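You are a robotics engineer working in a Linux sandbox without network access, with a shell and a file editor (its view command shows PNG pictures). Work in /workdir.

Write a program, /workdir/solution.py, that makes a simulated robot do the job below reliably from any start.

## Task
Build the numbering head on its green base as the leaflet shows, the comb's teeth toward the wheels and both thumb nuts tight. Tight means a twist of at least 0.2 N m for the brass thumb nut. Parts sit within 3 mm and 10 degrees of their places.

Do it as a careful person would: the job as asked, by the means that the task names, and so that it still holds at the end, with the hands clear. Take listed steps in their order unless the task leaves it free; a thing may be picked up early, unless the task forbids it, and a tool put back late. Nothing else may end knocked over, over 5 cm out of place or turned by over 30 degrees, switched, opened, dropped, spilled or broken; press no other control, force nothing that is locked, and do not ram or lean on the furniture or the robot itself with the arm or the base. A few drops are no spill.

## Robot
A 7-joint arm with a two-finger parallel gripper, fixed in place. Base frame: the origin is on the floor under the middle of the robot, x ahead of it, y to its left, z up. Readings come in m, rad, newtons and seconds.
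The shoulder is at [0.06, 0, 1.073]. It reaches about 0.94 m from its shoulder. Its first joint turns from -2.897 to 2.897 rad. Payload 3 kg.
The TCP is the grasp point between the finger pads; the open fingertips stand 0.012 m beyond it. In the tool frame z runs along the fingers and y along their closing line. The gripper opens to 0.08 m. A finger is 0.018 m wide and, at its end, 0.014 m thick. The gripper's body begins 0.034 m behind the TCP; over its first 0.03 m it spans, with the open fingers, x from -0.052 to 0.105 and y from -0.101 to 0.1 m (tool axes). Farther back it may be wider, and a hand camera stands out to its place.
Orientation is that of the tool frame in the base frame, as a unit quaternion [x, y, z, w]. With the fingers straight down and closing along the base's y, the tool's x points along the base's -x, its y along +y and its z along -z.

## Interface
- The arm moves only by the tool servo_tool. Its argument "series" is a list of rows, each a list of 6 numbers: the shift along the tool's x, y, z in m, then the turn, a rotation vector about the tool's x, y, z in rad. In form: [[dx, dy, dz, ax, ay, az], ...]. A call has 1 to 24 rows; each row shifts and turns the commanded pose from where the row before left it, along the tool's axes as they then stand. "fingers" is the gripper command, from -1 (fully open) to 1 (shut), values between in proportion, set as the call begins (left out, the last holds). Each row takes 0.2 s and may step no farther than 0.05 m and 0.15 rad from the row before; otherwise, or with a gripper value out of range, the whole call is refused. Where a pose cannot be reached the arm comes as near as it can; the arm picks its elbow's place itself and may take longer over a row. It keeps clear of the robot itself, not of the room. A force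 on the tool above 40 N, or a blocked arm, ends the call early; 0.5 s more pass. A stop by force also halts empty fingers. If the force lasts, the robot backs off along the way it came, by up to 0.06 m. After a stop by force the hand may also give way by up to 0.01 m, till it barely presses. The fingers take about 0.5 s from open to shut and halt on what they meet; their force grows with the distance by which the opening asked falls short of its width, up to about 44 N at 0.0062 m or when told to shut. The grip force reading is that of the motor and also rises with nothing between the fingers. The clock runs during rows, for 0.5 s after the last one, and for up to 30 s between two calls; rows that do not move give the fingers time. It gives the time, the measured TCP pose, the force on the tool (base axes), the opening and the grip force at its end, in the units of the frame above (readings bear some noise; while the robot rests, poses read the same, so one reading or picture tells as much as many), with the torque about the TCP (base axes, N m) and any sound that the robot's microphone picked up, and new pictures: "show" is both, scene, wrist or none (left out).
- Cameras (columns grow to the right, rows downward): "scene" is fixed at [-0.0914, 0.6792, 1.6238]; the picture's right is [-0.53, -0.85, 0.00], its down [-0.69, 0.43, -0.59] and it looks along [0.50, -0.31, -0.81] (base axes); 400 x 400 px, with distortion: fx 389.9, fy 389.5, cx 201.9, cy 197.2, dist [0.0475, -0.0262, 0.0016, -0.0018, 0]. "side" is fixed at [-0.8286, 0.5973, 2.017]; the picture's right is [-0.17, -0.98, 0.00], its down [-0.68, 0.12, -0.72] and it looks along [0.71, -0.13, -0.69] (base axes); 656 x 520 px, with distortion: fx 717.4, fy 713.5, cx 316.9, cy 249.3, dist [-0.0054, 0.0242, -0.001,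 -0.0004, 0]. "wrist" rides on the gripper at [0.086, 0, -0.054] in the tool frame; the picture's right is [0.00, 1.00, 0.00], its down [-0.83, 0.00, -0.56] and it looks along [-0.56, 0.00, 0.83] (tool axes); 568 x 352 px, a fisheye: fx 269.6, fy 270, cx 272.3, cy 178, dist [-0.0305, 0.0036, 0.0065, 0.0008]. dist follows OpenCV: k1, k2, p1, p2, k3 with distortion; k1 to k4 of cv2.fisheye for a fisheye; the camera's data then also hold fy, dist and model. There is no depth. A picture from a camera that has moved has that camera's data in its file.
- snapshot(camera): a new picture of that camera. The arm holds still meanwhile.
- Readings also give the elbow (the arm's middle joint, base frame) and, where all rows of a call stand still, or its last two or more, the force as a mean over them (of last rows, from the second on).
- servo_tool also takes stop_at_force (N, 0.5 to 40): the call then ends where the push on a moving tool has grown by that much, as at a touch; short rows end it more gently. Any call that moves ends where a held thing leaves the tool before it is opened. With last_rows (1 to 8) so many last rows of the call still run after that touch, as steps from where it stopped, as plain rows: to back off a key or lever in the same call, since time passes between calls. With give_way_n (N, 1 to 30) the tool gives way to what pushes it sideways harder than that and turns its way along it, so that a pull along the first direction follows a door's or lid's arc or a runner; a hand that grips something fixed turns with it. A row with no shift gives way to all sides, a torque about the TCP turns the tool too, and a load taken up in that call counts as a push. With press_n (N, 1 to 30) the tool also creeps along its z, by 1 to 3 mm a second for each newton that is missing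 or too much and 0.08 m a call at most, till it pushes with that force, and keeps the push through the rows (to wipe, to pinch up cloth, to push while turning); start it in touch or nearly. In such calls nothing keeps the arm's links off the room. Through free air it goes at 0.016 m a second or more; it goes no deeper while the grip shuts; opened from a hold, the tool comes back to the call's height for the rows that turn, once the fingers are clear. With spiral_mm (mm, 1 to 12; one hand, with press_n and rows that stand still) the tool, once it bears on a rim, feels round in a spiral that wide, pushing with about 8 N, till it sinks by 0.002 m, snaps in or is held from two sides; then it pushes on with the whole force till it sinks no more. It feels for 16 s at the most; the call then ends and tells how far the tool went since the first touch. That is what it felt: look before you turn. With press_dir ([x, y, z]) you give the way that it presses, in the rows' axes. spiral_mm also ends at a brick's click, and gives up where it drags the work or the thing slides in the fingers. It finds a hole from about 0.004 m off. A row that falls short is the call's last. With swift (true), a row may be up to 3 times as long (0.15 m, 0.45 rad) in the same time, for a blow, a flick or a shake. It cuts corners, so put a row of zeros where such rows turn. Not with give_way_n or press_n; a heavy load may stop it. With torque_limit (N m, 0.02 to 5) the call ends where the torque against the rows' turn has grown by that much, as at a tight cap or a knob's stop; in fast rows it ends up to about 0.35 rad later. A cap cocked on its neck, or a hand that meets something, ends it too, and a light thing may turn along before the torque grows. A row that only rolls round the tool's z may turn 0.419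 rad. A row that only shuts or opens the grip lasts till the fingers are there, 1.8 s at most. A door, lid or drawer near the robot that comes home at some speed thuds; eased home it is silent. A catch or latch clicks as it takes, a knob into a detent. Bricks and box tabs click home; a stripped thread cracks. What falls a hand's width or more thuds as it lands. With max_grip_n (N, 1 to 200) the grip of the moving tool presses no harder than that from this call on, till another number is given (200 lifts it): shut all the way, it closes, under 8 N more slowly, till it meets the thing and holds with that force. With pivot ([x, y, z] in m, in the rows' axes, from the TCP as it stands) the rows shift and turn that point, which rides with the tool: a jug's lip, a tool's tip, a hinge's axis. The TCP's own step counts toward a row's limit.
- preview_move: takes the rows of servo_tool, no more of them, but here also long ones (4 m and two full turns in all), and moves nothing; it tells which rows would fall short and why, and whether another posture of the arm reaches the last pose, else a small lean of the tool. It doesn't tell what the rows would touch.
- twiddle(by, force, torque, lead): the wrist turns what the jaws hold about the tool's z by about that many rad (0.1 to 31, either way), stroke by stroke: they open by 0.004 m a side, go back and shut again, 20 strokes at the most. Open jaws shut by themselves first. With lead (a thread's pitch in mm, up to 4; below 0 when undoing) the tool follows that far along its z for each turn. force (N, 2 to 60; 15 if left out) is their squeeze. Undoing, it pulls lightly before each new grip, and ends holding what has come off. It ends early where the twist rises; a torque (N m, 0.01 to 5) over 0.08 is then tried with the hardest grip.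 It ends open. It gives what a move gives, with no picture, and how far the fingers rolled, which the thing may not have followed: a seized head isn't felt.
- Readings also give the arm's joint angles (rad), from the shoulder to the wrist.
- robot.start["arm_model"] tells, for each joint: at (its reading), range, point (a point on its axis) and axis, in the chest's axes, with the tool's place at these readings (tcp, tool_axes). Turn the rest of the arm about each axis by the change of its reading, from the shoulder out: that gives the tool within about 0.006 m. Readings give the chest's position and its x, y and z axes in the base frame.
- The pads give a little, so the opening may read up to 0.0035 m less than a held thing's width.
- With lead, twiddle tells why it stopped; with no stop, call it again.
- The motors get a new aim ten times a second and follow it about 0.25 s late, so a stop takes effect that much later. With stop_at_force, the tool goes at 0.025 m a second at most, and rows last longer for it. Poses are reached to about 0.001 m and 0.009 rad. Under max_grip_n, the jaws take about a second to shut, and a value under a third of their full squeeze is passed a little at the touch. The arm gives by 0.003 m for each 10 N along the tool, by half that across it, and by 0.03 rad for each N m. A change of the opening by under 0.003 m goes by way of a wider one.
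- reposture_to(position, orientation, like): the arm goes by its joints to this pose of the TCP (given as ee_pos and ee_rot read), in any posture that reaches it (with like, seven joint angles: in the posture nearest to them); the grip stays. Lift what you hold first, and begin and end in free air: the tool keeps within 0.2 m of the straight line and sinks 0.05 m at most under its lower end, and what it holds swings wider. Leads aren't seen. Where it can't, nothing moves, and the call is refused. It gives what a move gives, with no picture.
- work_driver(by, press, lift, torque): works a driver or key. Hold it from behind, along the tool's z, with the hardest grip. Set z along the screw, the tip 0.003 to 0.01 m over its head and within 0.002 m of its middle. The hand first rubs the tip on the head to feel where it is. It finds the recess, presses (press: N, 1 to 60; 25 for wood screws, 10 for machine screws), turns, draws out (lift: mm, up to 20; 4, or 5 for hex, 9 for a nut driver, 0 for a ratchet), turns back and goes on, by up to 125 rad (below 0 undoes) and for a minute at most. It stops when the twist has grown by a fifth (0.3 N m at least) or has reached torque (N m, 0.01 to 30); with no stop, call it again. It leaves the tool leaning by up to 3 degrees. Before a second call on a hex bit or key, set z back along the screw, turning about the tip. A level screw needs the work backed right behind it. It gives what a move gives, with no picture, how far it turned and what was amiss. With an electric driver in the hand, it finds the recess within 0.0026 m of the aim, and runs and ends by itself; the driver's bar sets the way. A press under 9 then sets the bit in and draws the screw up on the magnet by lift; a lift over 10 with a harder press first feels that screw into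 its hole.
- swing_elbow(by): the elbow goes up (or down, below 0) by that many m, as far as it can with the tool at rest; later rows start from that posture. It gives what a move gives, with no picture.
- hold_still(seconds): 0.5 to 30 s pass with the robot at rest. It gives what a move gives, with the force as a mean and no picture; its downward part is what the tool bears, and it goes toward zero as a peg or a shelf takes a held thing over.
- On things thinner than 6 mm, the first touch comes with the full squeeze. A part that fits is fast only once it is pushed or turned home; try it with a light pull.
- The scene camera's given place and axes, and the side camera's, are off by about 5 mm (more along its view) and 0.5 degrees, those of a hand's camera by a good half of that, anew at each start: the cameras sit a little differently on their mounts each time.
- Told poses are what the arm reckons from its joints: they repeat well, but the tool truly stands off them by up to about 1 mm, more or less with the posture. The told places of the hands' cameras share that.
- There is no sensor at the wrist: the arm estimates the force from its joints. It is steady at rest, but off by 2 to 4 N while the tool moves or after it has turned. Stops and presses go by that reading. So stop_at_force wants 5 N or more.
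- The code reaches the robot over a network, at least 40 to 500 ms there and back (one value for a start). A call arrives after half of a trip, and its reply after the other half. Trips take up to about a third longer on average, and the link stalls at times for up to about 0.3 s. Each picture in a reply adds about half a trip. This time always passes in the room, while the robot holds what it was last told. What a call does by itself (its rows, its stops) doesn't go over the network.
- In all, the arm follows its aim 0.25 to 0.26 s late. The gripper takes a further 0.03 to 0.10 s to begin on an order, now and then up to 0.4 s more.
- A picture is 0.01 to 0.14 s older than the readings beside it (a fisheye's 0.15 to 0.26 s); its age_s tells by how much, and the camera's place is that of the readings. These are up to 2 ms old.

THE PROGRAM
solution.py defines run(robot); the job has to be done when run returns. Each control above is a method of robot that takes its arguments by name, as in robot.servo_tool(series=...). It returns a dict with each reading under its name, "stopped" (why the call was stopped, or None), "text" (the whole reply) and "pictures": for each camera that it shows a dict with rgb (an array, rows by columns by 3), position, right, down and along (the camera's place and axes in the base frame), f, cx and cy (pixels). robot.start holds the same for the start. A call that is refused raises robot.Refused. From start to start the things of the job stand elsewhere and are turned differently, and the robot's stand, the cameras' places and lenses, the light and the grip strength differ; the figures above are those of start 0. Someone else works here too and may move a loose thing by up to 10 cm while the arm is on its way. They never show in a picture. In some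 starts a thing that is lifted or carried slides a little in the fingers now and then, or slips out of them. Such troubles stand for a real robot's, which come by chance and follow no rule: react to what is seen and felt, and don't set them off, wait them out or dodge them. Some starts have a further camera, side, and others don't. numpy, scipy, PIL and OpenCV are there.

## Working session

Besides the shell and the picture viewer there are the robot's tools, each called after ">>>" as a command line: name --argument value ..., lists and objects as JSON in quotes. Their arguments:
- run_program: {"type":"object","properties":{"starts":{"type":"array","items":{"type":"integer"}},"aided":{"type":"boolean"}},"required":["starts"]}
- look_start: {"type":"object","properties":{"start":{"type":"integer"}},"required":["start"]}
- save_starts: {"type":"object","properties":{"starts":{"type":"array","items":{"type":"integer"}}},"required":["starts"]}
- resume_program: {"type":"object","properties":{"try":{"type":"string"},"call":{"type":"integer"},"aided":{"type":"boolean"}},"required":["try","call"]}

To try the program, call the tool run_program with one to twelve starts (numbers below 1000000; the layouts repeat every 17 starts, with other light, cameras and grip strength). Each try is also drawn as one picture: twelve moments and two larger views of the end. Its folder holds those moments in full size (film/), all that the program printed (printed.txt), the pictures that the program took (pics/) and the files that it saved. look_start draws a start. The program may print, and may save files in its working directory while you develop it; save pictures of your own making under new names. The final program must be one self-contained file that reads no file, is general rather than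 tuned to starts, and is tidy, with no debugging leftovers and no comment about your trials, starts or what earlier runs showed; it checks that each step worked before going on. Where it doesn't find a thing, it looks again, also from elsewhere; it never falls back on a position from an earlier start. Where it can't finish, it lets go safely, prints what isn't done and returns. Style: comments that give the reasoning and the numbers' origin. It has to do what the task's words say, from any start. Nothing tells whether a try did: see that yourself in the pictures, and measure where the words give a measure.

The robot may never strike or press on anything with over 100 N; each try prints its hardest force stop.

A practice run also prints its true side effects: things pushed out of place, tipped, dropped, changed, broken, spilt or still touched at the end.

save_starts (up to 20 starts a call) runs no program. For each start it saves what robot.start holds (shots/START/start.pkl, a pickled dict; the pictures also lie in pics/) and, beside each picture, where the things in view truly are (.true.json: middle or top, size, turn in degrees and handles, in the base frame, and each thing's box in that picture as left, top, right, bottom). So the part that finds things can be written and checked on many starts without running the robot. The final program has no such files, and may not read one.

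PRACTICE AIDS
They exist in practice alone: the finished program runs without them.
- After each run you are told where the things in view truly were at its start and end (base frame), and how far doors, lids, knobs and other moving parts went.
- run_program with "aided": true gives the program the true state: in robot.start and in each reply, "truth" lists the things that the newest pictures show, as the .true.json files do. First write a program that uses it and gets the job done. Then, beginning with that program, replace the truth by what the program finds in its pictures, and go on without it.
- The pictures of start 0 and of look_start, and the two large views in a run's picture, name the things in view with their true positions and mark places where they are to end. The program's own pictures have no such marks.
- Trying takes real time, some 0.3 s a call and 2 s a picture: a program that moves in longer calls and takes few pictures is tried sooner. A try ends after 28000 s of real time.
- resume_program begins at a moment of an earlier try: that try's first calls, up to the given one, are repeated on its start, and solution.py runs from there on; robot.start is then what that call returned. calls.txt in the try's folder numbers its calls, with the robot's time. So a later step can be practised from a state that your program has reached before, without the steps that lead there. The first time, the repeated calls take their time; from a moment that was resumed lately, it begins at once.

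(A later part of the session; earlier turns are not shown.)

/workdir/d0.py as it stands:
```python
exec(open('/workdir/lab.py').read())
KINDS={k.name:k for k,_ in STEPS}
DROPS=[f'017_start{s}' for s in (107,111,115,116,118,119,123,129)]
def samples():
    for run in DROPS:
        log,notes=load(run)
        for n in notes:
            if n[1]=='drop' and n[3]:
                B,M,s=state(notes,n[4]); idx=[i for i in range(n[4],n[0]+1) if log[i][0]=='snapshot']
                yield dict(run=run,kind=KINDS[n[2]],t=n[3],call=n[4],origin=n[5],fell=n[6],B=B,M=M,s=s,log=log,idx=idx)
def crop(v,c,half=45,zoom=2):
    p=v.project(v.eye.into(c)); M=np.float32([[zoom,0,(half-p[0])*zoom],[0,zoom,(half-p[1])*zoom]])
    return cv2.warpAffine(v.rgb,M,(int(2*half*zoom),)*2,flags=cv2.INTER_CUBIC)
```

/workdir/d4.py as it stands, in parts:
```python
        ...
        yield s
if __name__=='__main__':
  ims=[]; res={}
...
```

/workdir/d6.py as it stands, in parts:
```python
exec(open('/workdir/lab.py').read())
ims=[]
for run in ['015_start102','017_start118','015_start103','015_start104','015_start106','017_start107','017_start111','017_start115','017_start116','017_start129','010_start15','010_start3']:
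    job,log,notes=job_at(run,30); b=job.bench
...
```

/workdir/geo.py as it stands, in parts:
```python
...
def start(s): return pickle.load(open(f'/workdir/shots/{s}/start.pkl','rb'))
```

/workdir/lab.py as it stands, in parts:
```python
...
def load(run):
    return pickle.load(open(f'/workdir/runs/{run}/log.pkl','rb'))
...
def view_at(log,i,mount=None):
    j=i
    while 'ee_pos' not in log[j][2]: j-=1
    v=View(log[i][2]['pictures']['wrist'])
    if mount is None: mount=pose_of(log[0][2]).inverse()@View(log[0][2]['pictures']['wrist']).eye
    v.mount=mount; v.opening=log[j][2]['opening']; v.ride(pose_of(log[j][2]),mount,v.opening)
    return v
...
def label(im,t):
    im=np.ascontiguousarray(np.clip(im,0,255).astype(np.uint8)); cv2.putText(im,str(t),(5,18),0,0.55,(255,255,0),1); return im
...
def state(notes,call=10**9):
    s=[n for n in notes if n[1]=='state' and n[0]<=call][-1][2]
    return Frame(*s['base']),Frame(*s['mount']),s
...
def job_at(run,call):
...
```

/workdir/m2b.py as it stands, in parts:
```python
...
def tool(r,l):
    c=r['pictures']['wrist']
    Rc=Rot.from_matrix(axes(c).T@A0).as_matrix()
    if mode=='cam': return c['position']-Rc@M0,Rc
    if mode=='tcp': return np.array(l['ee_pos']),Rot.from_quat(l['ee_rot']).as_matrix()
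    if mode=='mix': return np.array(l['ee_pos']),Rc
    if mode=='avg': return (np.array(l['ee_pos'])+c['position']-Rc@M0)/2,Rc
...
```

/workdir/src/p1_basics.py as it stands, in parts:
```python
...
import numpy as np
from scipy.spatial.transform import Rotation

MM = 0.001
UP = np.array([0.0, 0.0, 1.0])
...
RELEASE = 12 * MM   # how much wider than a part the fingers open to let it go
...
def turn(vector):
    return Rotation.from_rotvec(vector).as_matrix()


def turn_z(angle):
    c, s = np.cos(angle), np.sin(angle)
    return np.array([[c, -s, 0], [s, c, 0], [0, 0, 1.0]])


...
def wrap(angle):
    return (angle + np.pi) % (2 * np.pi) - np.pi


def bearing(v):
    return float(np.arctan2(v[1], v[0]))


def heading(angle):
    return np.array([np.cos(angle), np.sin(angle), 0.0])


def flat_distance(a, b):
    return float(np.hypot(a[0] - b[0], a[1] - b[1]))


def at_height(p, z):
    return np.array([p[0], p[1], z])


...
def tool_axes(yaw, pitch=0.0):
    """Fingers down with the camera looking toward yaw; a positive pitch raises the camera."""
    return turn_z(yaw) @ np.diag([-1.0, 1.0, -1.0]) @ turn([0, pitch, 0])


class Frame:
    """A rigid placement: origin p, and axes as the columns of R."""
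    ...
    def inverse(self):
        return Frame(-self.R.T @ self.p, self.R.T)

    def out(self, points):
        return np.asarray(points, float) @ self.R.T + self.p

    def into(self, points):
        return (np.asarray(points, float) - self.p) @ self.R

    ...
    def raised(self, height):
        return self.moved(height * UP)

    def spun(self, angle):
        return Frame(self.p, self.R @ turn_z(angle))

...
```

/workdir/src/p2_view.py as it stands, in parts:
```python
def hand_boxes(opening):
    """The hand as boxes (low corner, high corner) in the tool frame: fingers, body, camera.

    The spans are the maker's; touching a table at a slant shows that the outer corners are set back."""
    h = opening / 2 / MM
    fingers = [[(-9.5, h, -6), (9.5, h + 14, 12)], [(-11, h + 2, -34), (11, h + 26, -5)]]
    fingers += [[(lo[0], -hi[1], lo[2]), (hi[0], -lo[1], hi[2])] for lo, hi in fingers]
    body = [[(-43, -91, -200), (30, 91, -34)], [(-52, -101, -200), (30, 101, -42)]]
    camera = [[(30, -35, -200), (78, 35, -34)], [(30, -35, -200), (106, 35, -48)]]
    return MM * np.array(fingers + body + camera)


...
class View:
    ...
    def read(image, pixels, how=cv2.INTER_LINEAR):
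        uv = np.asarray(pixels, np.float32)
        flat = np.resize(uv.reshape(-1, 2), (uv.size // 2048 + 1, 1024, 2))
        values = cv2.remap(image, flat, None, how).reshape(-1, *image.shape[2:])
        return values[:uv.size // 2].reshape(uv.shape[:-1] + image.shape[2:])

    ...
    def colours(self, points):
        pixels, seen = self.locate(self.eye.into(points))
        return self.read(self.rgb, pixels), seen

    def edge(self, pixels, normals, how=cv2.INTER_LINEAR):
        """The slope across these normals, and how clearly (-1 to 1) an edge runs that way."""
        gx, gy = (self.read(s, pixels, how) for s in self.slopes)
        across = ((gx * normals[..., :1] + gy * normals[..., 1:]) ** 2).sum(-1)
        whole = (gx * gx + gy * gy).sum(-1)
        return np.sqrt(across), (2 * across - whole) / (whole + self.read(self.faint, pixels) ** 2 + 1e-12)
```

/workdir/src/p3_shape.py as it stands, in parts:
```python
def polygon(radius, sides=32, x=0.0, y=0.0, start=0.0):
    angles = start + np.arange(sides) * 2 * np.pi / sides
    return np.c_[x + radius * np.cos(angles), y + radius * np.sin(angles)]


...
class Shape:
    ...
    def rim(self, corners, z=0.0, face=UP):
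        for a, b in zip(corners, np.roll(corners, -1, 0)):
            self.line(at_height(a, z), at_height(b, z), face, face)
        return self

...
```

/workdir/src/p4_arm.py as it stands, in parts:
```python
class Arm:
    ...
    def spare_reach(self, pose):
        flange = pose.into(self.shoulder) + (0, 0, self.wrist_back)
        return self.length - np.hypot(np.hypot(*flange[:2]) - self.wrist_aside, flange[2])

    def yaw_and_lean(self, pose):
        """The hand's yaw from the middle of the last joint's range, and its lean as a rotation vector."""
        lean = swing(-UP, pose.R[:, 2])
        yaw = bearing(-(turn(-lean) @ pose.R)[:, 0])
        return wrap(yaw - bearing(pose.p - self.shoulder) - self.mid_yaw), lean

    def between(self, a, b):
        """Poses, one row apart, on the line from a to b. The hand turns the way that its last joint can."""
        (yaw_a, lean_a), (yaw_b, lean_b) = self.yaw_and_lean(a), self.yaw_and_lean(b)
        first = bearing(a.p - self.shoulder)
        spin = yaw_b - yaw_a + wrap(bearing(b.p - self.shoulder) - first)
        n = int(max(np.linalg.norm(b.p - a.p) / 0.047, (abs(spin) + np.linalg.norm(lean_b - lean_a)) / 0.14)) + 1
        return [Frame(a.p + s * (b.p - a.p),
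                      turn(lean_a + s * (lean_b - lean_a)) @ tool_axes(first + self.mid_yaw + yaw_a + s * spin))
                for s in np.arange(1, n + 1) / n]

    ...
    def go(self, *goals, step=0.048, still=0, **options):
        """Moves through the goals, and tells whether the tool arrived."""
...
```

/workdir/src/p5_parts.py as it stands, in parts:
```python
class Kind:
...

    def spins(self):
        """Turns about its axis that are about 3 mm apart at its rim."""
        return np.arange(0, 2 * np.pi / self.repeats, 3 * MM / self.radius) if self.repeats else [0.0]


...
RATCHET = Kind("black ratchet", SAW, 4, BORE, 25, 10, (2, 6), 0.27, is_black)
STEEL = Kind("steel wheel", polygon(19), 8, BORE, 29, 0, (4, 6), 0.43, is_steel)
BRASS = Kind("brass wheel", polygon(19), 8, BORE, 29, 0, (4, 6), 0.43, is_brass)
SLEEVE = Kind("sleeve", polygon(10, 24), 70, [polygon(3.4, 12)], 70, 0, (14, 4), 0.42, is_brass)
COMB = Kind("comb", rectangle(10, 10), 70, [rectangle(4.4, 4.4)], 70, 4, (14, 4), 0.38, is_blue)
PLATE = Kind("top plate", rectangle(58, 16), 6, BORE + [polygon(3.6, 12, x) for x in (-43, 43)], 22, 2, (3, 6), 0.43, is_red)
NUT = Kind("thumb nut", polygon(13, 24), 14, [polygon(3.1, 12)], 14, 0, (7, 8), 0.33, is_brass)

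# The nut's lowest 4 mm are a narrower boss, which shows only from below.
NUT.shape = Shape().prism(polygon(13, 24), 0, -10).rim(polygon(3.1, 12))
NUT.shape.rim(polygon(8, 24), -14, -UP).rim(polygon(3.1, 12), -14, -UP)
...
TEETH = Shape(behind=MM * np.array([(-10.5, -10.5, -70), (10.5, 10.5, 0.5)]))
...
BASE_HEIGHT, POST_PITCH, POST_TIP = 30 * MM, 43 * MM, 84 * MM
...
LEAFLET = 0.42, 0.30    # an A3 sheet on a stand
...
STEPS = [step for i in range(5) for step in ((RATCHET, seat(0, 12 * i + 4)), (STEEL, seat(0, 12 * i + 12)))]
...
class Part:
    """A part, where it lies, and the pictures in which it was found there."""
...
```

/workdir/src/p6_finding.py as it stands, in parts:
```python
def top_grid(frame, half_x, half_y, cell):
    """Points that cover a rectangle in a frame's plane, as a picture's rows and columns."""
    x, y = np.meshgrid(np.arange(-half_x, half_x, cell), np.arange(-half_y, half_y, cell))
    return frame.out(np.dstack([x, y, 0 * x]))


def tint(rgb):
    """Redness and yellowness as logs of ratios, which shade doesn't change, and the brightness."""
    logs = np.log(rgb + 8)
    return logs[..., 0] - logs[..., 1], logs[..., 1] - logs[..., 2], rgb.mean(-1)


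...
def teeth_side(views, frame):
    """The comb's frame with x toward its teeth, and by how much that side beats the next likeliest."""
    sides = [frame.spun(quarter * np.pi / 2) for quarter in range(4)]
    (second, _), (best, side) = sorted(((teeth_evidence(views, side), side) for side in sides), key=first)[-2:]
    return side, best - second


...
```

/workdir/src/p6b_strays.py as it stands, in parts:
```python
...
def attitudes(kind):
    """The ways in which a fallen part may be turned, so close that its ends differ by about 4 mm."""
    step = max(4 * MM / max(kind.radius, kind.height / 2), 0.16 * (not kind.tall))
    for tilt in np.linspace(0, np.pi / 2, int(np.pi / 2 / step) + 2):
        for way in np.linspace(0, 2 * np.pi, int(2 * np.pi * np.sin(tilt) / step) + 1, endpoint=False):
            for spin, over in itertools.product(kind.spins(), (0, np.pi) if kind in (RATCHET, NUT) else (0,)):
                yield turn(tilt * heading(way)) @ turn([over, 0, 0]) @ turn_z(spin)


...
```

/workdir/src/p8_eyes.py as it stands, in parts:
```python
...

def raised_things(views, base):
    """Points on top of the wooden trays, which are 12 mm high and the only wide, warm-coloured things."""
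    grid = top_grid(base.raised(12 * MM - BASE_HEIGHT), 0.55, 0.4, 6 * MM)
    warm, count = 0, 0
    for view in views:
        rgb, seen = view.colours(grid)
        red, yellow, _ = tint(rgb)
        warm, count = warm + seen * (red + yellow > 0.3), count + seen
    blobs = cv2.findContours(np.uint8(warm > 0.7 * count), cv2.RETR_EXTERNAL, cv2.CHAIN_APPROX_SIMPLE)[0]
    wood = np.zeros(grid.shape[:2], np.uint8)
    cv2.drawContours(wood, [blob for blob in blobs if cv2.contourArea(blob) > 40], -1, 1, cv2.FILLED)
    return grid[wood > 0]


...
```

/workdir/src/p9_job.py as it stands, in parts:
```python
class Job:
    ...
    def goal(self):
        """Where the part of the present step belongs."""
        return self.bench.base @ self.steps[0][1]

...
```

View /workdir/view/a.png

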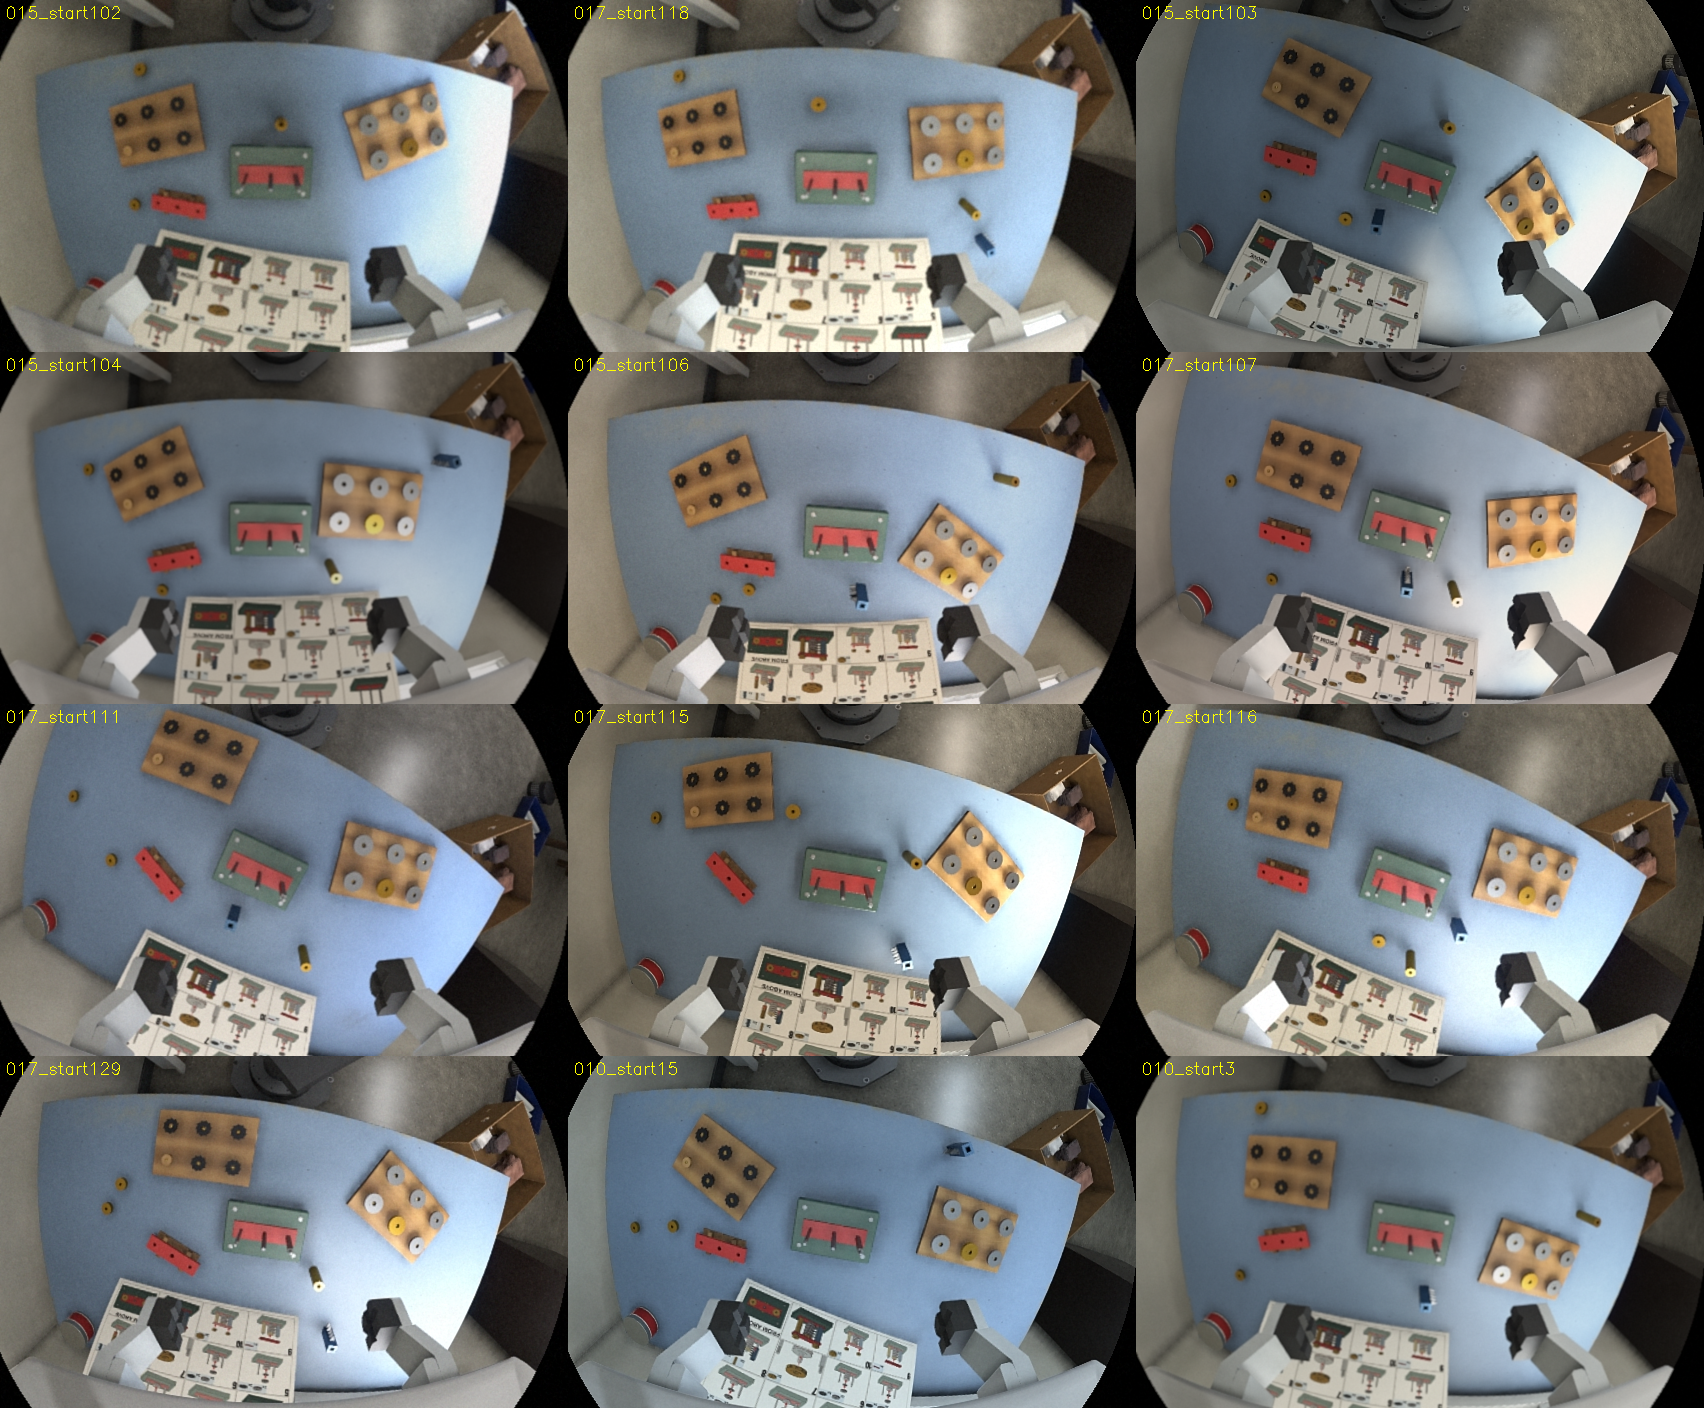

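```bash
cd /workdir && cat > ed.py <<'E'
def sub(f,a,b,n=1):
    f='/workdir/'+f
    s=open(f).read(); assert s.count(a)>=1,(f,a); assert n==0 or s.count(a)==n,(f,a,s.count(a)); open(f,'w').write(s.replace(a,b))
def cut(f,a,b,new):
    """Replaces from the start of a up to the start of b (None: the end)."""
    f='/workdir/'+f
    s=open(f).read(); assert s.count(a)==1,(f,a,s.count(a)); i=s.index(a); j=len(s) if b is None else s.index(b,i+1)
    open(f,'w').write(s[:i]+new+s[j:])
E
cat > src/p7_bench.py <<'E'


# The base as the hand may meet it: its three posts, and the tops of its red plate and green block.
POSTS = np.array([(x * POST_PITCH + u, v, z) for x in (-1, 0, 1) for u, v in polygon(4 * MM, 6)
                  for z in np.arange(POST_TIP, 0, -5 * MM)])
BLOCK = np.r_[top_grid(Frame(), 58 * MM, 16 * MM, 5 * MM).reshape(-1, 3),
              top_grid(Frame(-4 * MM * UP), 76 * MM, 51 * MM, 6 * MM).reshape(-1, 3)]
# A tray's peg, from the table under it: a collar and a short pin.
PEG = MM * np.array([(x, y, z) for radius, z in ((9, 21), (3.5, 27)) for x, y in polygon(radius, 10)])


def obstacle(points, margin):
    """Points, each with the distance that the hand should keep from it."""
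    points = np.reshape(points, (-1, 3))
    return np.c_[points, np.full(len(points), margin * MM)]


def lowest(pose, boxes):
    """The height of the lowest corner of boxes on the tool."""
    return pose.p[2] + (boxes * pose.R[2]).min(1).sum(1).min()


def crowding(room):
    """The cost of having less room than the margins ask; a third of them is the least that will do."""
    return 2 * max(0, 1 - room) if room > 0.3 else np.inf


def stances(kind, held, spot):
    """The placements, each with a cost, in which a held part may be left on a spot of the table.

    The spot's axes tell which way is up. A part may be let go a little aslant, as it rights itself."""
    closing = np.pi / 2 - bearing(held.R[1])
    for yaw, slant, side in itertools.product(np.arange(24) * np.pi / 12, (0, -0.06, 0.06), (0, np.pi)):
        R = turn_z(yaw) @ turn([0, slant, 0]) @ spot.R @ turn_z(closing + side)
        body = kind.body @ R.T
        yield 5 * abs(slant), Frame(spot.p - at_height(body.mean(0), body[:, 2].min()), R)


class Bench:
    """What is on the table, and where that and the arm's reach let the hand go.

    Each obstacle's margin is about three times the doubt about its place.
    Costs are on the scale of the tool's lean in rad."""

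    def __init__(self, arm, base, leaflet):
        self.arm, self.base = arm, base
        self.table, self.tips = base.p[2] - BASE_HEIGHT, base.p[2] + POST_TIP
        self.loose, self.built, self.raised = [], [], np.zeros((0, 3))
        self.failed = []    # grips that didn't work on the present part
        sheet = top_grid(leaflet, LEAFLET[0] / 2, LEAFLET[1] / 2, 10 * MM).reshape(-1, 3)
        # The stand's back leg mirrors the sheet about its top edge.
        back = heading(bearing(leaflet.R[:, 1]))
        leg = sheet + 2 * np.outer((leaflet.out([0, LEAFLET[1] / 2, 0]) - sheet) @ back, back)
        self.fixed = np.r_[obstacle(sheet, 12), obstacle(leg[::3], 20)]

    def note_rests(self):
        """Notes what the waiting parts lie on: the plate's rest and the trays' pegs."""
        ratchets = [part.middle for part in self.loose if part.kind is RATCHET]
        pegs = ratchets + [part.middle for part in self.loose if part.kind in (STEEL, BRASS)]
        if len(ratchets) == 5:
            # Six pegs stand in two rows, whose middle lies between the farthest two; that gives the empty one.
            a, b = max(itertools.combinations(ratchets, 2), key=lambda pair: flat_distance(*pair))
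            pegs.append(3 * (a + b) - sum(ratchets))
        rests = [PEG + at_height(peg, self.table) for peg in pegs]
        rests += [part.points - PLATE.height * UP for part in self.loose if part.kind is PLATE]
        self.fixed = np.concatenate([self.fixed] + [obstacle(rest, 3) for rest in rests])

    def move_base(self, base):
        base = Frame(at_height(base.p, self.base.p[2]), turn_z(bearing(base.R[:, 0])))
        for part in self.built:
            part.frame = base @ self.base.inverse() @ part.frame
        self.base = base

    def obstacles(self, without=None):
        found = [self.fixed, obstacle(self.raised, 3), obstacle(self.base.out(POSTS), 5), obstacle(self.base.out(BLOCK), 3)]
        found += [obstacle(part.points, 3) for part in self.built]
        return np.concatenate(found + [obstacle(part.points, 8) for part in self.loose if part is not without])

    def room(self, pose, boxes, obstacles):
        """The least distance of boxes on the tool from the obstacles and the table, in margins; 1 is enough."""
        q, margins = pose.into(obstacles[:, :3]), obstacles[:, 3:]
        near = ((q > boxes[:, 0].min(0) - margins) & (q < boxes[:, 1].max(0) + margins)).all(1)
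        gaps = np.maximum(np.maximum(boxes[:, :1] - q[near], q[near] - boxes[:, 1:]), 0)
        nearest = np.sqrt(np.einsum("bnk,bnk->bn", gaps, gaps).min(0)) / margins[near, 0]
        return nearest.min(initial=(lowest(pose, boxes) - self.table) / (3 * MM))

    def strain(self, pose, yaw=None):
        """How awkward a pose is for the arm; infinite where it is out of reach or the last joint's range."""
        if pose.R[2, 2] > -np.cos(1.1):
            return np.inf
        (turned, lean), spare = self.arm.yaw_and_lean(pose), self.arm.spare_reach(pose)
        if spare < 0 or abs(turned) > 2.6 - 0.5 * np.linalg.norm(lean):
            return np.inf
        wanted = -self.arm.mid_yaw if yaw is None else yaw
        return np.linalg.norm(lean) + 0.05 * abs(turned - wanted) + 0.4 * max(0, 1 - spare / (15 * MM))

    def is_on_post(self, goal):
        return goal.p[2] > self.base.p[2]

    def approaches(self, part, goal):
        """Each way to turn the tool for a grip on a part, with the least that it will cost there and at the goal."""
        kind = part.kind
        # A nut is turned by the wrist, so it has to be held along the tool's axis.
        pitches = [0] if kind is NUT and self.is_on_post(goal) else np.arange(-24, 24) * np.pi / 24
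        # The plate is taken across its width only; a roll lifts that end of the hand from what stands beside it.
        rolls = (0, -0.08, 0.08, -0.16, 0.16) if kind is PLATE else (0,)
        sides = kind.repeats or 24
        for pitch, roll in itertools.product(pitches, rolls):
            askew = tool_axes(0, pitch) @ turn([roll, 0, 0])
            lean_at_goal = abs(abs(pitch) - np.arccos(goal.R[2, 2]))
            for side in range(sides if lean_at_goal < 1.2 else 0):
                R = part.frame.R @ turn_z(side * 2 * np.pi / sides) @ askew
                if abs(R[2, 1]) < 0.5:
                    cost = self.strain(Frame(part.frame.p, R)) + abs(R[2, 1]) + 2 * abs(roll)
                    cost += 1.5 * sum(flat_distance(pose.p, part.frame.p) < 0.03 and abs(pose.R[:, 1] @ R[:, 1]) > 0.93
                                      and pose.R[:, 2] @ R[:, 2] > 0.95 for pose in self.failed)
                    yield cost + max(lean_at_goal - 0.06, 0), cost, R

    def grip(self, part, R, around):
        """The best grip on a part with the tool turned so, as (cost, pose, opening).

        A grip that is shallower, nearer to an end or less wide open is less sure but needs less room."""
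        kind, best = part.kind, (np.inf, None, None)
        teeth = obstacle(part.frame.out(TEETH.points if kind is COMB else np.zeros((0, 3))), 3)
        # The pads' lowest point, a corner if the tool is pitched, has to come at least 3 mm down a flat part's rim.
        toe = R @ (8 * MM * np.clip(-R[2, 0] / 0.4, -1, 1), 0, 12 * MM)
        highest_toe = -5 * MM if kind.tall else min(kind.height / 2, 4 * MM) * abs(part.frame.R[2, 2]) - 3 * MM
        for along, shallow, slack in itertools.product((0, 3, 6, 9, -21, -42) if kind.tall else (0,), (0, 0.25, 0.5, 0.75, 1), (20, 10)):
            cost = 0.02 * abs(along) + 0.5 * shallow + 0.03 * (20 - slack)
            if cost < best[0]:
                pinch = part.frame.out([0, 0, along * MM - kind.pinch[0]])
                pose = Frame(pinch - (1 - shallow) * kind.pinch[1] * R[:, 2] + shallow * (highest_toe * UP - toe), R)
                opening = kind.width + slack * MM
                room = min(self.room(pose, hand_boxes(opening), around), self.room(pose, hand_boxes(kind.width), teeth))
                best = min(best, (cost + crowding(room), pose, opening), key=first)
        return best

    def release(self, kind, held, goal, yaw=None):
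        """The best pose to let a held part go at its goal, as (cost, pose).

        Where the hand doesn't fit there, it lets go as little higher as it can; on a post, that guides the part."""
        if self.is_on_post(goal):
            turns = {COMB: 1, PLATE: 2}.get(kind, 24)
            places = [(0, goal.spun(i * 2 * np.pi / turns)) for i in range(turns)]
            most, dear = np.clip(self.tips - 8 * MM - goal.p[2] + kind.height, 0, 60 * MM), 10
        else:
            places, most, dear = stances(kind, held, goal), 10 * MM, 100
        poses = [(cost, place @ held.inverse()) for cost, place in places]
        poses = sorted(((cost + self.strain(pose, yaw), pose) for cost, pose in poses), key=first)
        boxes = np.r_[hand_boxes(kind.width - 2 * MM), hand_boxes(kind.width + RELEASE)]
        around, best = self.obstacles(), (np.inf, None)
        for drop, (strain, pose) in itertools.product(np.arange(0, most + 0.1 * MM, 2 * MM), poses):
            cost = strain + dear * drop
            if cost < best[0]:
                best = min(best, (cost + crowding(self.room(pose.raised(drop), boxes, around)), pose.raised(drop)), key=first)
        return best

    def plan(self, part, goal):
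        """The best grip that also lets the part be put at its goal, as (pose, opening); None if there is none."""
        around = np.r_[self.obstacles(part), obstacle(part.points, 3)]
        best, releases = (np.inf, None), {}
        for least, cost, R in sorted(self.approaches(part, goal), key=first):
            if least >= best[0]:
                break
            extra, pose, opening = self.grip(part, R, around)
            if least + extra < best[0]:
                held = pose.inverse() @ part.frame
                # From whichever side a round part is taken, it goes on alike.
                way = tuple(np.round(np.r_[held.p, held.R[:, 2], held.R[:, 0] * part.kind.flat_sides], 4))
                if way not in releases:
                    releases[way] = self.release(part.kind, held, goal)[0]
                best = min(best, (cost + extra + releases[way], (pose, opening)), key=first)
        return best[1]

    def cleared(self, pose, boxes, around):
        """A pose, raised till boxes on the tool have their margins and 10 mm more from what is under them."""
        while pose.p[2] < self.table + 0.35 and self.room(pose.raised(-10 * MM), boxes, around) < 1:
            pose = pose.raised(6 * MM)
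        return pose

    def path(self, start, goal, boxes, carrying):
        """Poses up, across and down to a goal. What is carried is kept low, so that it wouldn't fall far.

        The hand's body always passes over the tallest loose part, as someone may have moved that."""
        around, poses, heights = self.obstacles(), [start] + self.arm.between(start, goal, 3), []
        for pose in poses:
            pose = pose.raised(min(0, start.p[2] - pose.p[2]) if carrying else 0)
            pose = pose.raised(max(0, self.table + (45 if carrying else 90) * MM - lowest(pose, boxes)))
            heights.append(self.cleared(pose, boxes, around).p[2])
        # Each row is as high as all the way to its neighbours asks, and there are no dips between.
        heights = maximum_filter1d(heights, 5, mode="nearest")[::3]
        heights = np.minimum(np.maximum.accumulate(heights), np.maximum.accumulate(heights[::-1])[::-1])
        path = [Frame(at_height(pose.p, height), pose.R) for pose, height in zip(poses[::3], heights)]
        return path[int(heights[0] <= start.p[2]):] + [goal] * int(abs(heights[-1] - goal.p[2]) > 0.01 * MM)
E
python3 - <<'E'
from ed import *
sub('src/p1_basics.py','from scipy.spatial','from scipy.ndimage import maximum_filter1d\nfrom scipy.spatial')
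sub('src/p2_view.py','[(-52, -101, -200), (30, 101, -42)]','[(-52, -101, -350), (30, 101, -42)]')
sub('src/p2_view.py','[(30, -35, -200), (106, 35, -48)]','[(30, -35, -350), (106, 35, -48)]')
sub('src/p4_arm.py','''    def between(self, a, b):
        """Poses, one row apart, on''','''    def between(self, a, b, per_row=1):
        """Poses, so many to a row, on''')
sub('src/p4_arm.py','''        first = bearing(a.p - self.shoulder)
        spin = yaw_b - yaw_a + wrap(bearing(b.p - self.shoulder) - first)
        n = int(max(np.linalg.norm(b.p - a.p) / 0.047, (abs(spin) + np.linalg.norm(lean_b - lean_a)) / 0.14)) + 1
        return [Frame(a.p + s * (b.p - a.p),
                      turn(lean_a + s * (lean_b - lean_a)) @ tool_axes(first + self.mid_yaw + yaw_a + s * spin))
                for s in np.arange(1, n + 1) / n]''','''        start = bearing(a.p - self.shoulder)
        spin = yaw_b - yaw_a + wrap(bearing(b.p - self.shoulder) - start)
        rows = int(max(np.linalg.norm(b.p - a.p) / 0.047, (abs(spin) + np.linalg.norm(lean_b - lean_a)) / 0.14)) + 1
        return [Frame(a.p + s * (b.p - a.p),
                      turn(lean_a + s * (lean_b - lean_a)) @ tool_axes(start + self.mid_yaw + yaw_a + s * spin))
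                for s in np.linspace(0, 1, rows * per_row + 1)[1:]]''')
sub('src/p5_parts.py','''    def spins(self):''','''    def turned_over(self, frame):
        """The frame of a part that takes up the same space the other way up."""
        return frame @ Frame(-self.height * UP, turn([np.pi, 0, 0]))

    def spins(self):''')
sub('src/p5_parts.py','''
# The nut's lowest''','''# These look the same either way up; a ratchet's teeth would point the wrong way round.
REVERSIBLE = STEEL, BRASS, SLEEVE, PLATE

# The nut's lowest''')
sub('src/p6_finding.py','''    sides = [frame.spun(quarter * np.pi / 2) for quarter in range(4)]
''','''    ends = [frame] if frame.R[2, 2] > 0.9 else [frame, COMB.turned_over(frame)]
    sides = [end.spun(quarter * np.pi / 2) for end in ends for quarter in range(4)]
''')
sub('src/p6b_strays.py','(0, np.pi) if kind in (RATCHET, NUT) else (0,)','(0, np.pi) if kind in (RATCHET, NUT) else (0,)')
E
cat > d7.py <<'E'
exec(open('/workdir/lab.py').read())
def desc(job,part,goal,plan):
    b,arm=job.bench,job.arm; pose,op=plan; held=pose.inverse()@part.frame
    c,rel=b.release(part.kind,held,goal)
    y,l=arm.yaw_and_lean(pose); y2,l2=arm.yaw_and_lean(rel)
    drop=((rel@held).p[2]-goal.p[2]) if b.is_on_post(goal) else (rel@held).out(part.kind.body)[:,2].min()-b.table
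    around=np.r_[b.obstacles(part),obstacle(part.points,3)]
    return 'yaw %.1f pitch %.2f roll %.2f room %.1f slack %.0f pinch %s | yaw %.1f lean %.2f drop %.0f'%(y,np.arcsin(pose.R[2,0]),pose.R[2,1],min(9,b.room(pose,hand_boxes(op),around)),(op-part.kind.width)*1e3,(held.out([0,0,-part.kind.pinch[0]])[::2]*1e3).round().astype(int),y2,np.linalg.norm(l2),drop*1e3)
if __name__=='__main__':
  for run in sys.argv[1:] or ['015_start102','017_start118','015_start103','015_start104','015_start106','017_start107','017_start111','017_start115','017_start116','017_start129','010_start15','010_start3']:
    log,notes=load(run); first_call=[n[0] for n in notes if n[1]=='state'][0]
    job,log,notes=job_at(run,first_call); b=job.bench; b.failed=[]; b.note_rests(); job.steps=list(STEPS); b.built=[]
    print(run); T=0
    while job.steps:
        kind=job.steps[0][0]; t0=time.time()
        for part in sorted([p for p in b.loose if p.kind is kind],key=lambda p:flat_distance(p.middle,job.arm.shoulder)):
            plan=b.plan(part,job.goal)
            if plan: break
        dt=time.time()-t0; T+=dt
        d=desc(job,part,job.goal,plan) if plan else 'NONE'
        if len(sys.argv)>1 or not ('pitch 0.00 roll 0.00' in d.replace('-0.00','0.00') and 'slack 20' in d and 'room 0' not in d): print('  ',17-len(job.steps),kind.name[-7:],d,'%.1fs'%dt)
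        b.loose.remove(part); b.built.append(Part(kind,job.goal)); job.steps.pop(0)
    print('   T %.1f'%T)
E
python3 d7.py 015_start102; python3 d7.py
```

```text
015_start102
   1 ratchet yaw -0.6 pitch 0.00 roll 0.00 room 1.1 slack 20 pinch [0 6] | yaw -1.4 lean 0.00 drop 48 1.3s
   2 l wheel yaw -0.1 pitch 0.00 roll 0.00 room 1.7 slack 20 pinch [0 6] | yaw -0.3 lean 0.00 drop 42 1.9s
   3 ratchet yaw -0.9 pitch 0.00 roll 0.00 room 2.6 slack 20 pinch [0 6] | yaw -0.2 lean 0.00 drop 36 0.9s
   4 l wheel yaw -0.3 pitch 0.00 roll 0.00 room 1.7 slack 20 pinch [0 6] | yaw -0.3 lean 0.00 drop 30 0.8s
   5 ratchet yaw -0.7 pitch 0.00 roll 0.00 room 1.1 slack 20 pinch [0 6] | yaw -1.4 lean 0.00 drop 24 0.5s
   6 l wheel yaw -0.7 pitch 0.00 roll 0.00 room 3.3 slack 20 pinch [0 6] | yaw -0.3 lean 0.00 drop 18 0.5s
   7 ratchet yaw -0.6 pitch 0.00 roll 0.00 room 3.3 slack 20 pinch [0 6] | yaw -0.2 lean 0.00 drop 12 0.1s
   8 l wheel yaw -0.1 pitch 0.00 roll 0.00 room 1.7 slack 20 pinch [0 6] | yaw -0.3 lean 0.00 drop 6 0.1s
   9 ratchet yaw -1.0 pitch 0.00 roll 0.00 room 3.3 slack 20 pinch [0 6] | yaw -0.2 lean 0.00 drop 8 0.1s
   10 l wheel yaw -0.4 pitch 0.00 roll 0.00 room 1.8 slack 20 pinch [0 6] | yaw -0.3 lean 0.00 drop 4 0.1s
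   11 s wheel yaw -0.8 pitch 0.00 roll 0.00 room 3.3 slack 20 pinch [0 6] | yaw -0.3 lean 0.00 drop 6 0.1s
   12 sleeve yaw -0.8 pitch 0.00 roll 0.00 room 3.3 slack 20 pinch [0 4] | yaw -1.8 lean 0.00 drop 0 0.2s
   13 comb yaw 1.4 pitch 0.52 roll 0.00 room 1.7 slack 20 pinch [-4 12] | yaw -0.9 lean 0.52 drop 18 0.3s
   14 p plate yaw -2.2 pitch 0.13 roll 0.16 room 1.0 slack 20 pinch [-2 11] | yaw 0.8 lean 0.21 drop 4 0.6s
   15 umb nut yaw -0.7 pitch 0.00 roll 0.00 room 1.3 slack 20 pinch [0 9] | yaw -0.7 lean 0.00 drop 0 0.0s
   16 umb nut yaw -0.4 pitch 0.00 roll 0.00 room 1.4 slack 20 pinch [0 9] | yaw -0.9 lean 0.00 drop 0 0.1s
   T 7.4
015_start102
   13 comb yaw 1.4 pitch 0.52 roll 0.00 room 1.7 slack 20 pinch [-4 12] | yaw -0.9 lean 0.52 drop 18 0.3s
   14 p plate yaw -2.2 pitch 0.13 roll 0.16 room 1.0 slack 20 pinch [-2 11] | yaw 0.8 lean 0.21 drop 4 0.5s
   T 7.4
017_start118
   14 p plate yaw -1.9 pitch 0.00 roll 0.16 room 1.3 slack 20 pinch [ 0 12] | yaw 0.8 lean 0.16 drop 2 0.5s
   T 5.8
015_start103
   8 l wheel yaw -1.0 pitch -0.26 roll 0.00 room 1.4 slack 20 pinch [0 6] | yaw -0.3 lean 0.26 drop 14 0.3s
   10 l wheel yaw -1.2 pitch -0.39 roll 0.00 room 1.5 slack 20 pinch [0 6] | yaw -0.3 lean 0.39 drop 6 0.2s
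   T 5.6
015_start104
   16 umb nut NONE 0.0s
   T 5.4
015_start106
   10 l wheel yaw -0.7 pitch -0.26 roll 0.00 room 2.0 slack 20 pinch [0 6] | yaw -0.1 lean 0.26 drop 4 0.1s
   15 umb nut NONE 0.0s
   16 umb nut NONE 0.0s
   T 5.4
017_start107
   13 comb yaw -1.0 pitch 0.13 roll 0.00 room 1.6 slack 20 pinch [0 4] | yaw 0.4 lean 0.13 drop 0 0.2s
   T 5.5
017_start111
   T 5.3
017_start115
   16 umb nut yaw -0.8 pitch 0.00 roll 0.00 room 0.9 slack 20 pinch [0 8] | yaw -1.0 lean 0.00 drop 0 0.0s
   T 5.4
017_start116
   12 sleeve yaw -0.9 pitch -0.13 roll 0.00 room 3.3 slack 20 pinch [0 4] | yaw -0.0 lean 0.13 drop 0 0.0s
   T 5.3
017_start129
   13 comb yaw 0.4 pitch 0.26 roll 0.00 room 0.8 slack 20 pinch [-2 13] | yaw 2.1 lean 0.26 drop 16 0.5s
   T 5.9
010_start15
   10 l wheel yaw -0.9 pitch -0.13 roll 0.00 room 1.1 slack 20 pinch [0 6] | yaw -0.2 lean 0.13 drop 4 0.1s
   12 sleeve yaw -0.7 pitch -0.79 roll 0.00 room 3.3 slack 20 pinch [0 4] | yaw 0.2 lean 0.79 drop 0 0.0s
   16 umb nut NONE 0.0s
   T 5.7
010_start3
   8 l wheel yaw -0.9 pitch -0.13 roll 0.00 room 2.1 slack 20 pinch [0 6] | yaw -0.2 lean 0.13 drop 10 0.3s
   10 l wheel yaw -0.8 pitch -0.39 roll 0.00 room 1.1 slack 20 pinch [0 6] | yaw -0.2 lean 0.39 drop 6 0.1s
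   11 s wheel yaw -0.8 pitch -0.13 roll 0.00 room 3.3 slack 20 pinch [0 6] | yaw -0.2 lean 0.13 drop 6 0.1s
   16 umb nut NONE 0.0s
   T 5.7
```

```bash
cd /workdir && cat > d8.py <<'E'
exec(open('/workdir/d0.py').read())
S=list(samples()); ims=[]
s=S[23]; P=[Frame(*f) for n,f in [n for n in load(s['run'])[1] if n[1]=='state'][0][2]['loose'] if n=='top plate'][0]
tb=s['B'].p[2]-BASE_HEIGHT
for j in s['idx'][:1]+s['idx'][3:]:
    v=view_at(s['log'],j,s['M'])
    for h in (0,6,16):
        g=top_grid(Frame(at_height(P.p,tb+h*MM),P.R),0.06,0.04,0.0003)
        im=label(255*(v.colours(g)[0]/255)**0.7,'h %d'%h)
        for x in range(-50,51,10):
            for y in range(-30,31,10): cv2.circle(im,(int((x+60)/0.3),int((y+40)/0.3)),1,(0,255,0),-1)
        ims.append(im)
    print(P.into(v.eye.p)*1e3)
sheet(ims,cols=3)
E
python3 d8.py
```

```text
[ 23.94 154.31 328.16]
[228.8   55.89 155.99]
[129.98 119.48 161.65]
[ 62.36  40.61 153.78]
```

View /workdir/view/a.png

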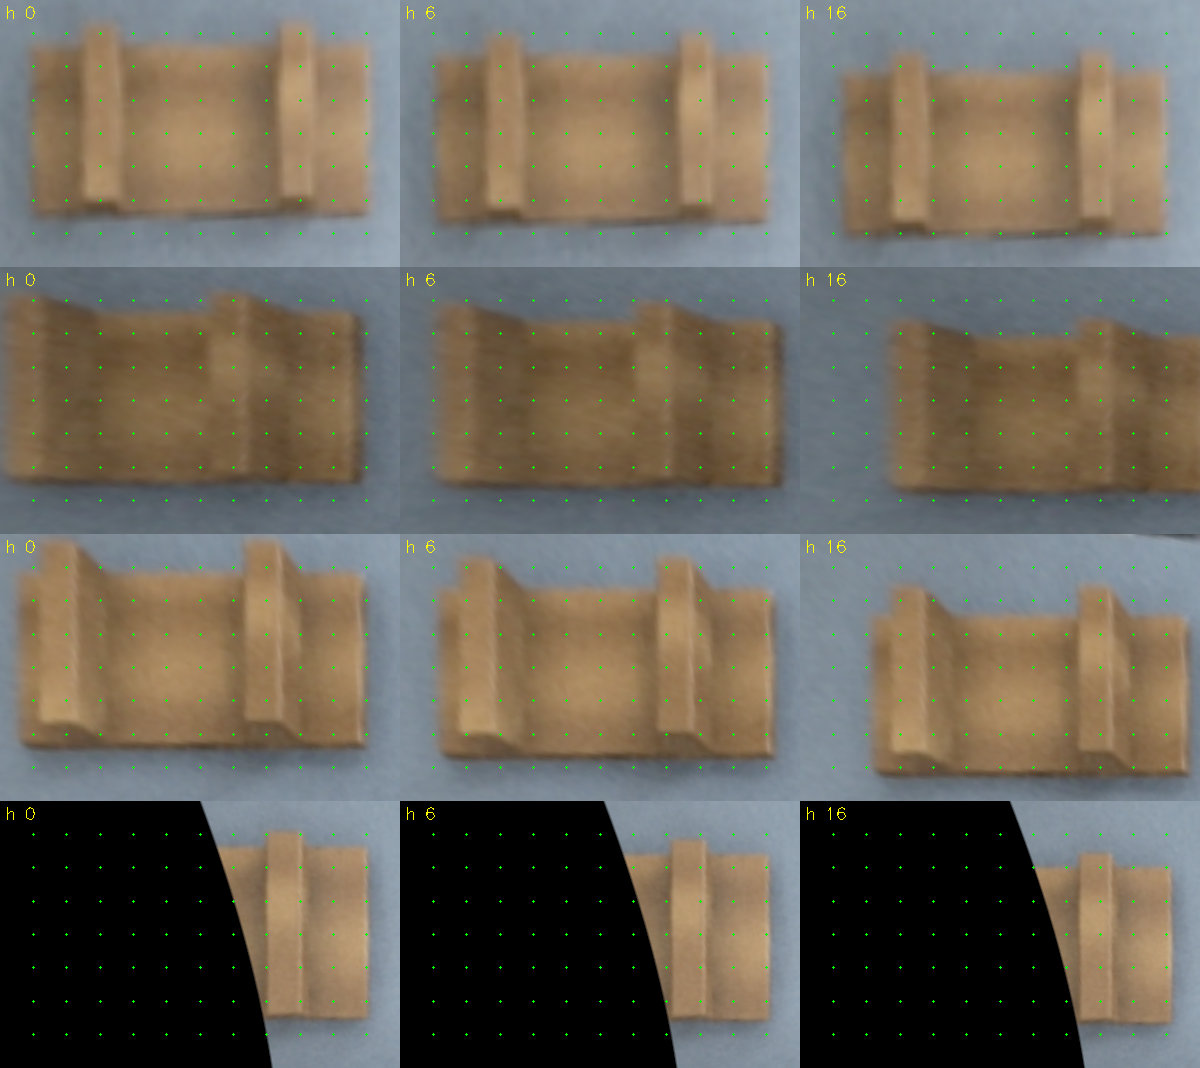

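```bash
cd /workdir && python3 - <<'E'
from ed import *
sub('src/p7_bench.py','''# A tray's peg, from the table under it: a collar and a short pin.
PEG = MM * np.array([(x, y, z) for radius, z in ((9, 21), (3.5, 27)) for x, y in polygon(radius, 10)])
''','''# From the table under them: a tray's peg, of a collar and a short pin, and the plate's rest, a board with two ribs.
PEG = MM * np.array([(x, y, z) for radius, z in ((9, 21), (3.5, 27)) for x, y in polygon(radius, 10)])
REST = MM * np.array([(x, y, 16 if 22 < abs(x) < 36 else 4) for x in range(-50, 51, 5) for y in range(-25, 26, 5)])
''')
sub('src/p7_bench.py','self.loose, self.built, self.raised = [], [], np.zeros((0, 3))','self.loose, self.built = [], []')
cut('src/p7_bench.py','    def note_rests','        ratchets =','''    def note_rests(self, views):
        """Notes what the waiting parts lie on: the trays, their pegs and the plate's rest."""
''')
cut('src/p7_bench.py','        rests = [PEG','        self.fixed = np.concatenate','''        rests = [tray_tops(views, self.base)] + [PEG + at_height(peg, self.table) for peg in pegs]
        rests += [Frame(at_height(part.frame.p, self.table), part.frame.R).out(REST) for part in self.loose if part.kind is PLATE]
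''')
sub('src/p7_bench.py','[self.fixed, obstacle(self.raised, 3), ','[self.fixed, ')
sub('src/p7_bench.py','''        highest_toe = -5 * MM if kind.tall else min(kind.height / 2, 4 * MM) * abs(part.frame.R[2, 2]) - 3 * MM
''','''        axis = part.frame.R[:, 2]
        highest_toe = min(kind.height / 2, 4 * MM) * abs(axis[2]) - abs(axis @ R[:, 1]) * kind.width / 2 - 3 * MM
        highest_toe = -5 * MM if kind.tall else highest_toe
''')
sub('src/p8_eyes.py','def raised_things(views, base):','def tray_tops(views, base):')
sub('src/p8_eyes.py','cv2.contourArea(blob) > 40]','cv2.contourArea(blob) > 250]')
sub('src/p8_eyes.py','which are 12 mm high and the only wide, warm-coloured things','which are 12 mm high and the only warm-coloured things over 90 cm2')
E
cat > d9.py <<'E'
exec(open('/workdir/lab.py').read())
import os
for run in sorted(os.listdir('runs')):
    if run<'010' or run[:3] in('012','013','014','016'): continue
    log,notes=load(run); B,M,s=state(notes,[n[0] for n in notes if n[1]=='state'][0])
    views=[view_at(log,i,M) for i in [i for i,c in enumerate(log) if c[0]=='snapshot'][1:4]]
    grid = top_grid(B.raised(12 * MM - BASE_HEIGHT), 0.55, 0.4, 6 * MM)
    warm, count = 0, 0
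    for view in views:
        rgb, seen = view.colours(grid)
        red, yellow, _ = tint(rgb)
        warm, count = warm + seen * (red + yellow > 0.3), count + seen
    blobs = cv2.findContours(np.uint8(warm > 0.7 * count), cv2.RETR_EXTERNAL, cv2.CHAIN_APPROX_SIMPLE)[0]
    print(run,sorted([(int(cv2.contourArea(b)),tuple((B.into(grid[b[:,0,1],b[:,0,0]].mean(0))[:2]*1e3).astype(int).tolist())) for b in blobs if cv2.contourArea(b)>40],reverse=True))
E
python3 d9.py
```

```text
010_start1 [(628, (-237, 107)), (424, (275, 29)), (133, (-55, 318)), (124, (-240, -48)), (90, (498, 285)), (74, (4, -14)), (60, (-230, -275))]
010_start15 [(480, (-242, 80)), (318, (271, 48)), (121, (-219, -75)), (48, (522, 278)), (45, (4, -8))]
010_start27 [(559, (-168, 151)), (520, (267, 93)), (122, (-177, -73)), (86, (392, 269)), (48, (-9, -9)), (46, (-40, 295))]
010_start3 [(552, (-295, 98)), (437, (259, -26)), (110, (-252, -60)), (93, (-58, 315)), (58, (1, -11)), (54, (517, 284)), (49, (-239, -273))]
011_start3 [(552, (-285, 108)), (352, (260, -15)), (113, (-245, -54)), (107, (-55, 316)), (62, (7, -11)), (55, (511, 276))]
015_start102 [(615, (-228, 84)), (522, (244, 92)), (125, (-186, -74)), (83, (411, 273)), (65, (-3, -3)), (44, (-38, 292))]
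015_start103 [(577, (-239, 114)), (371, (269, 37)), (119, (-240, -45)), (105, (-69, 322)), (58, (506, 278)), (55, (7, -11))]
015_start104 [(621, (-237, 100)), (600, (235, 49)), (112, (-189, -66)), (109, (414, 278)), (58, (5, -10)), (48, (-41, 292))]
015_start106 [(622, (-260, 80)), (520, (227, -22)), (130, (-170, -79)), (90, (-39, 303)), (61, (0, -12)), (57, (380, 278)), (40, (-149, -286))]
017_start107 [(623, (-221, 60)), (568, (257, 68)), (127, (-216, -93)), (119, (421, 272)), (64, (3, -7))]
017_start111 [(605, (-206, 148)), (598, (232, 112)), (117, (-176, -90)), (95, (404, 275)), (54, (1, -11))]
017_start115 [(623, (-247, 133)), (480, (269, 73)), (120, (-225, -31)), (102, (411, 273)), (61, (-3, -5)), (51, (-38, 294)), (41, (3, -252))]
017_start116 [(613, (-266, 76)), (599, (255, 95)), (119, (-235, -68)), (113, (-77, 325)), (70, (503, 278)), (59, (7, -10))]
017_start118 [(610, (256, 86)), (590, (-299, 92)), (120, (-209, -76)), (111, (405, 275)), (58, (1, -9))]
017_start119 [(613, (-233, 83)), (524, (245, 97)), (119, (-178, -78)), (97, (410, 274)), (59, (9, -5))]
017_start123 [(568, (-263, 82)), (503, (230, -28)), (114, (-195, -73)), (72, (418, 286)), (68, (-42, 305)), (54, (0, -9))]
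017_start129 [(573, (-206, 147)), (451, (260, 103)), (121, (-175, -76)), (112, (425, 282)), (48, (3, -8)), (42, (-51, 299))]
```

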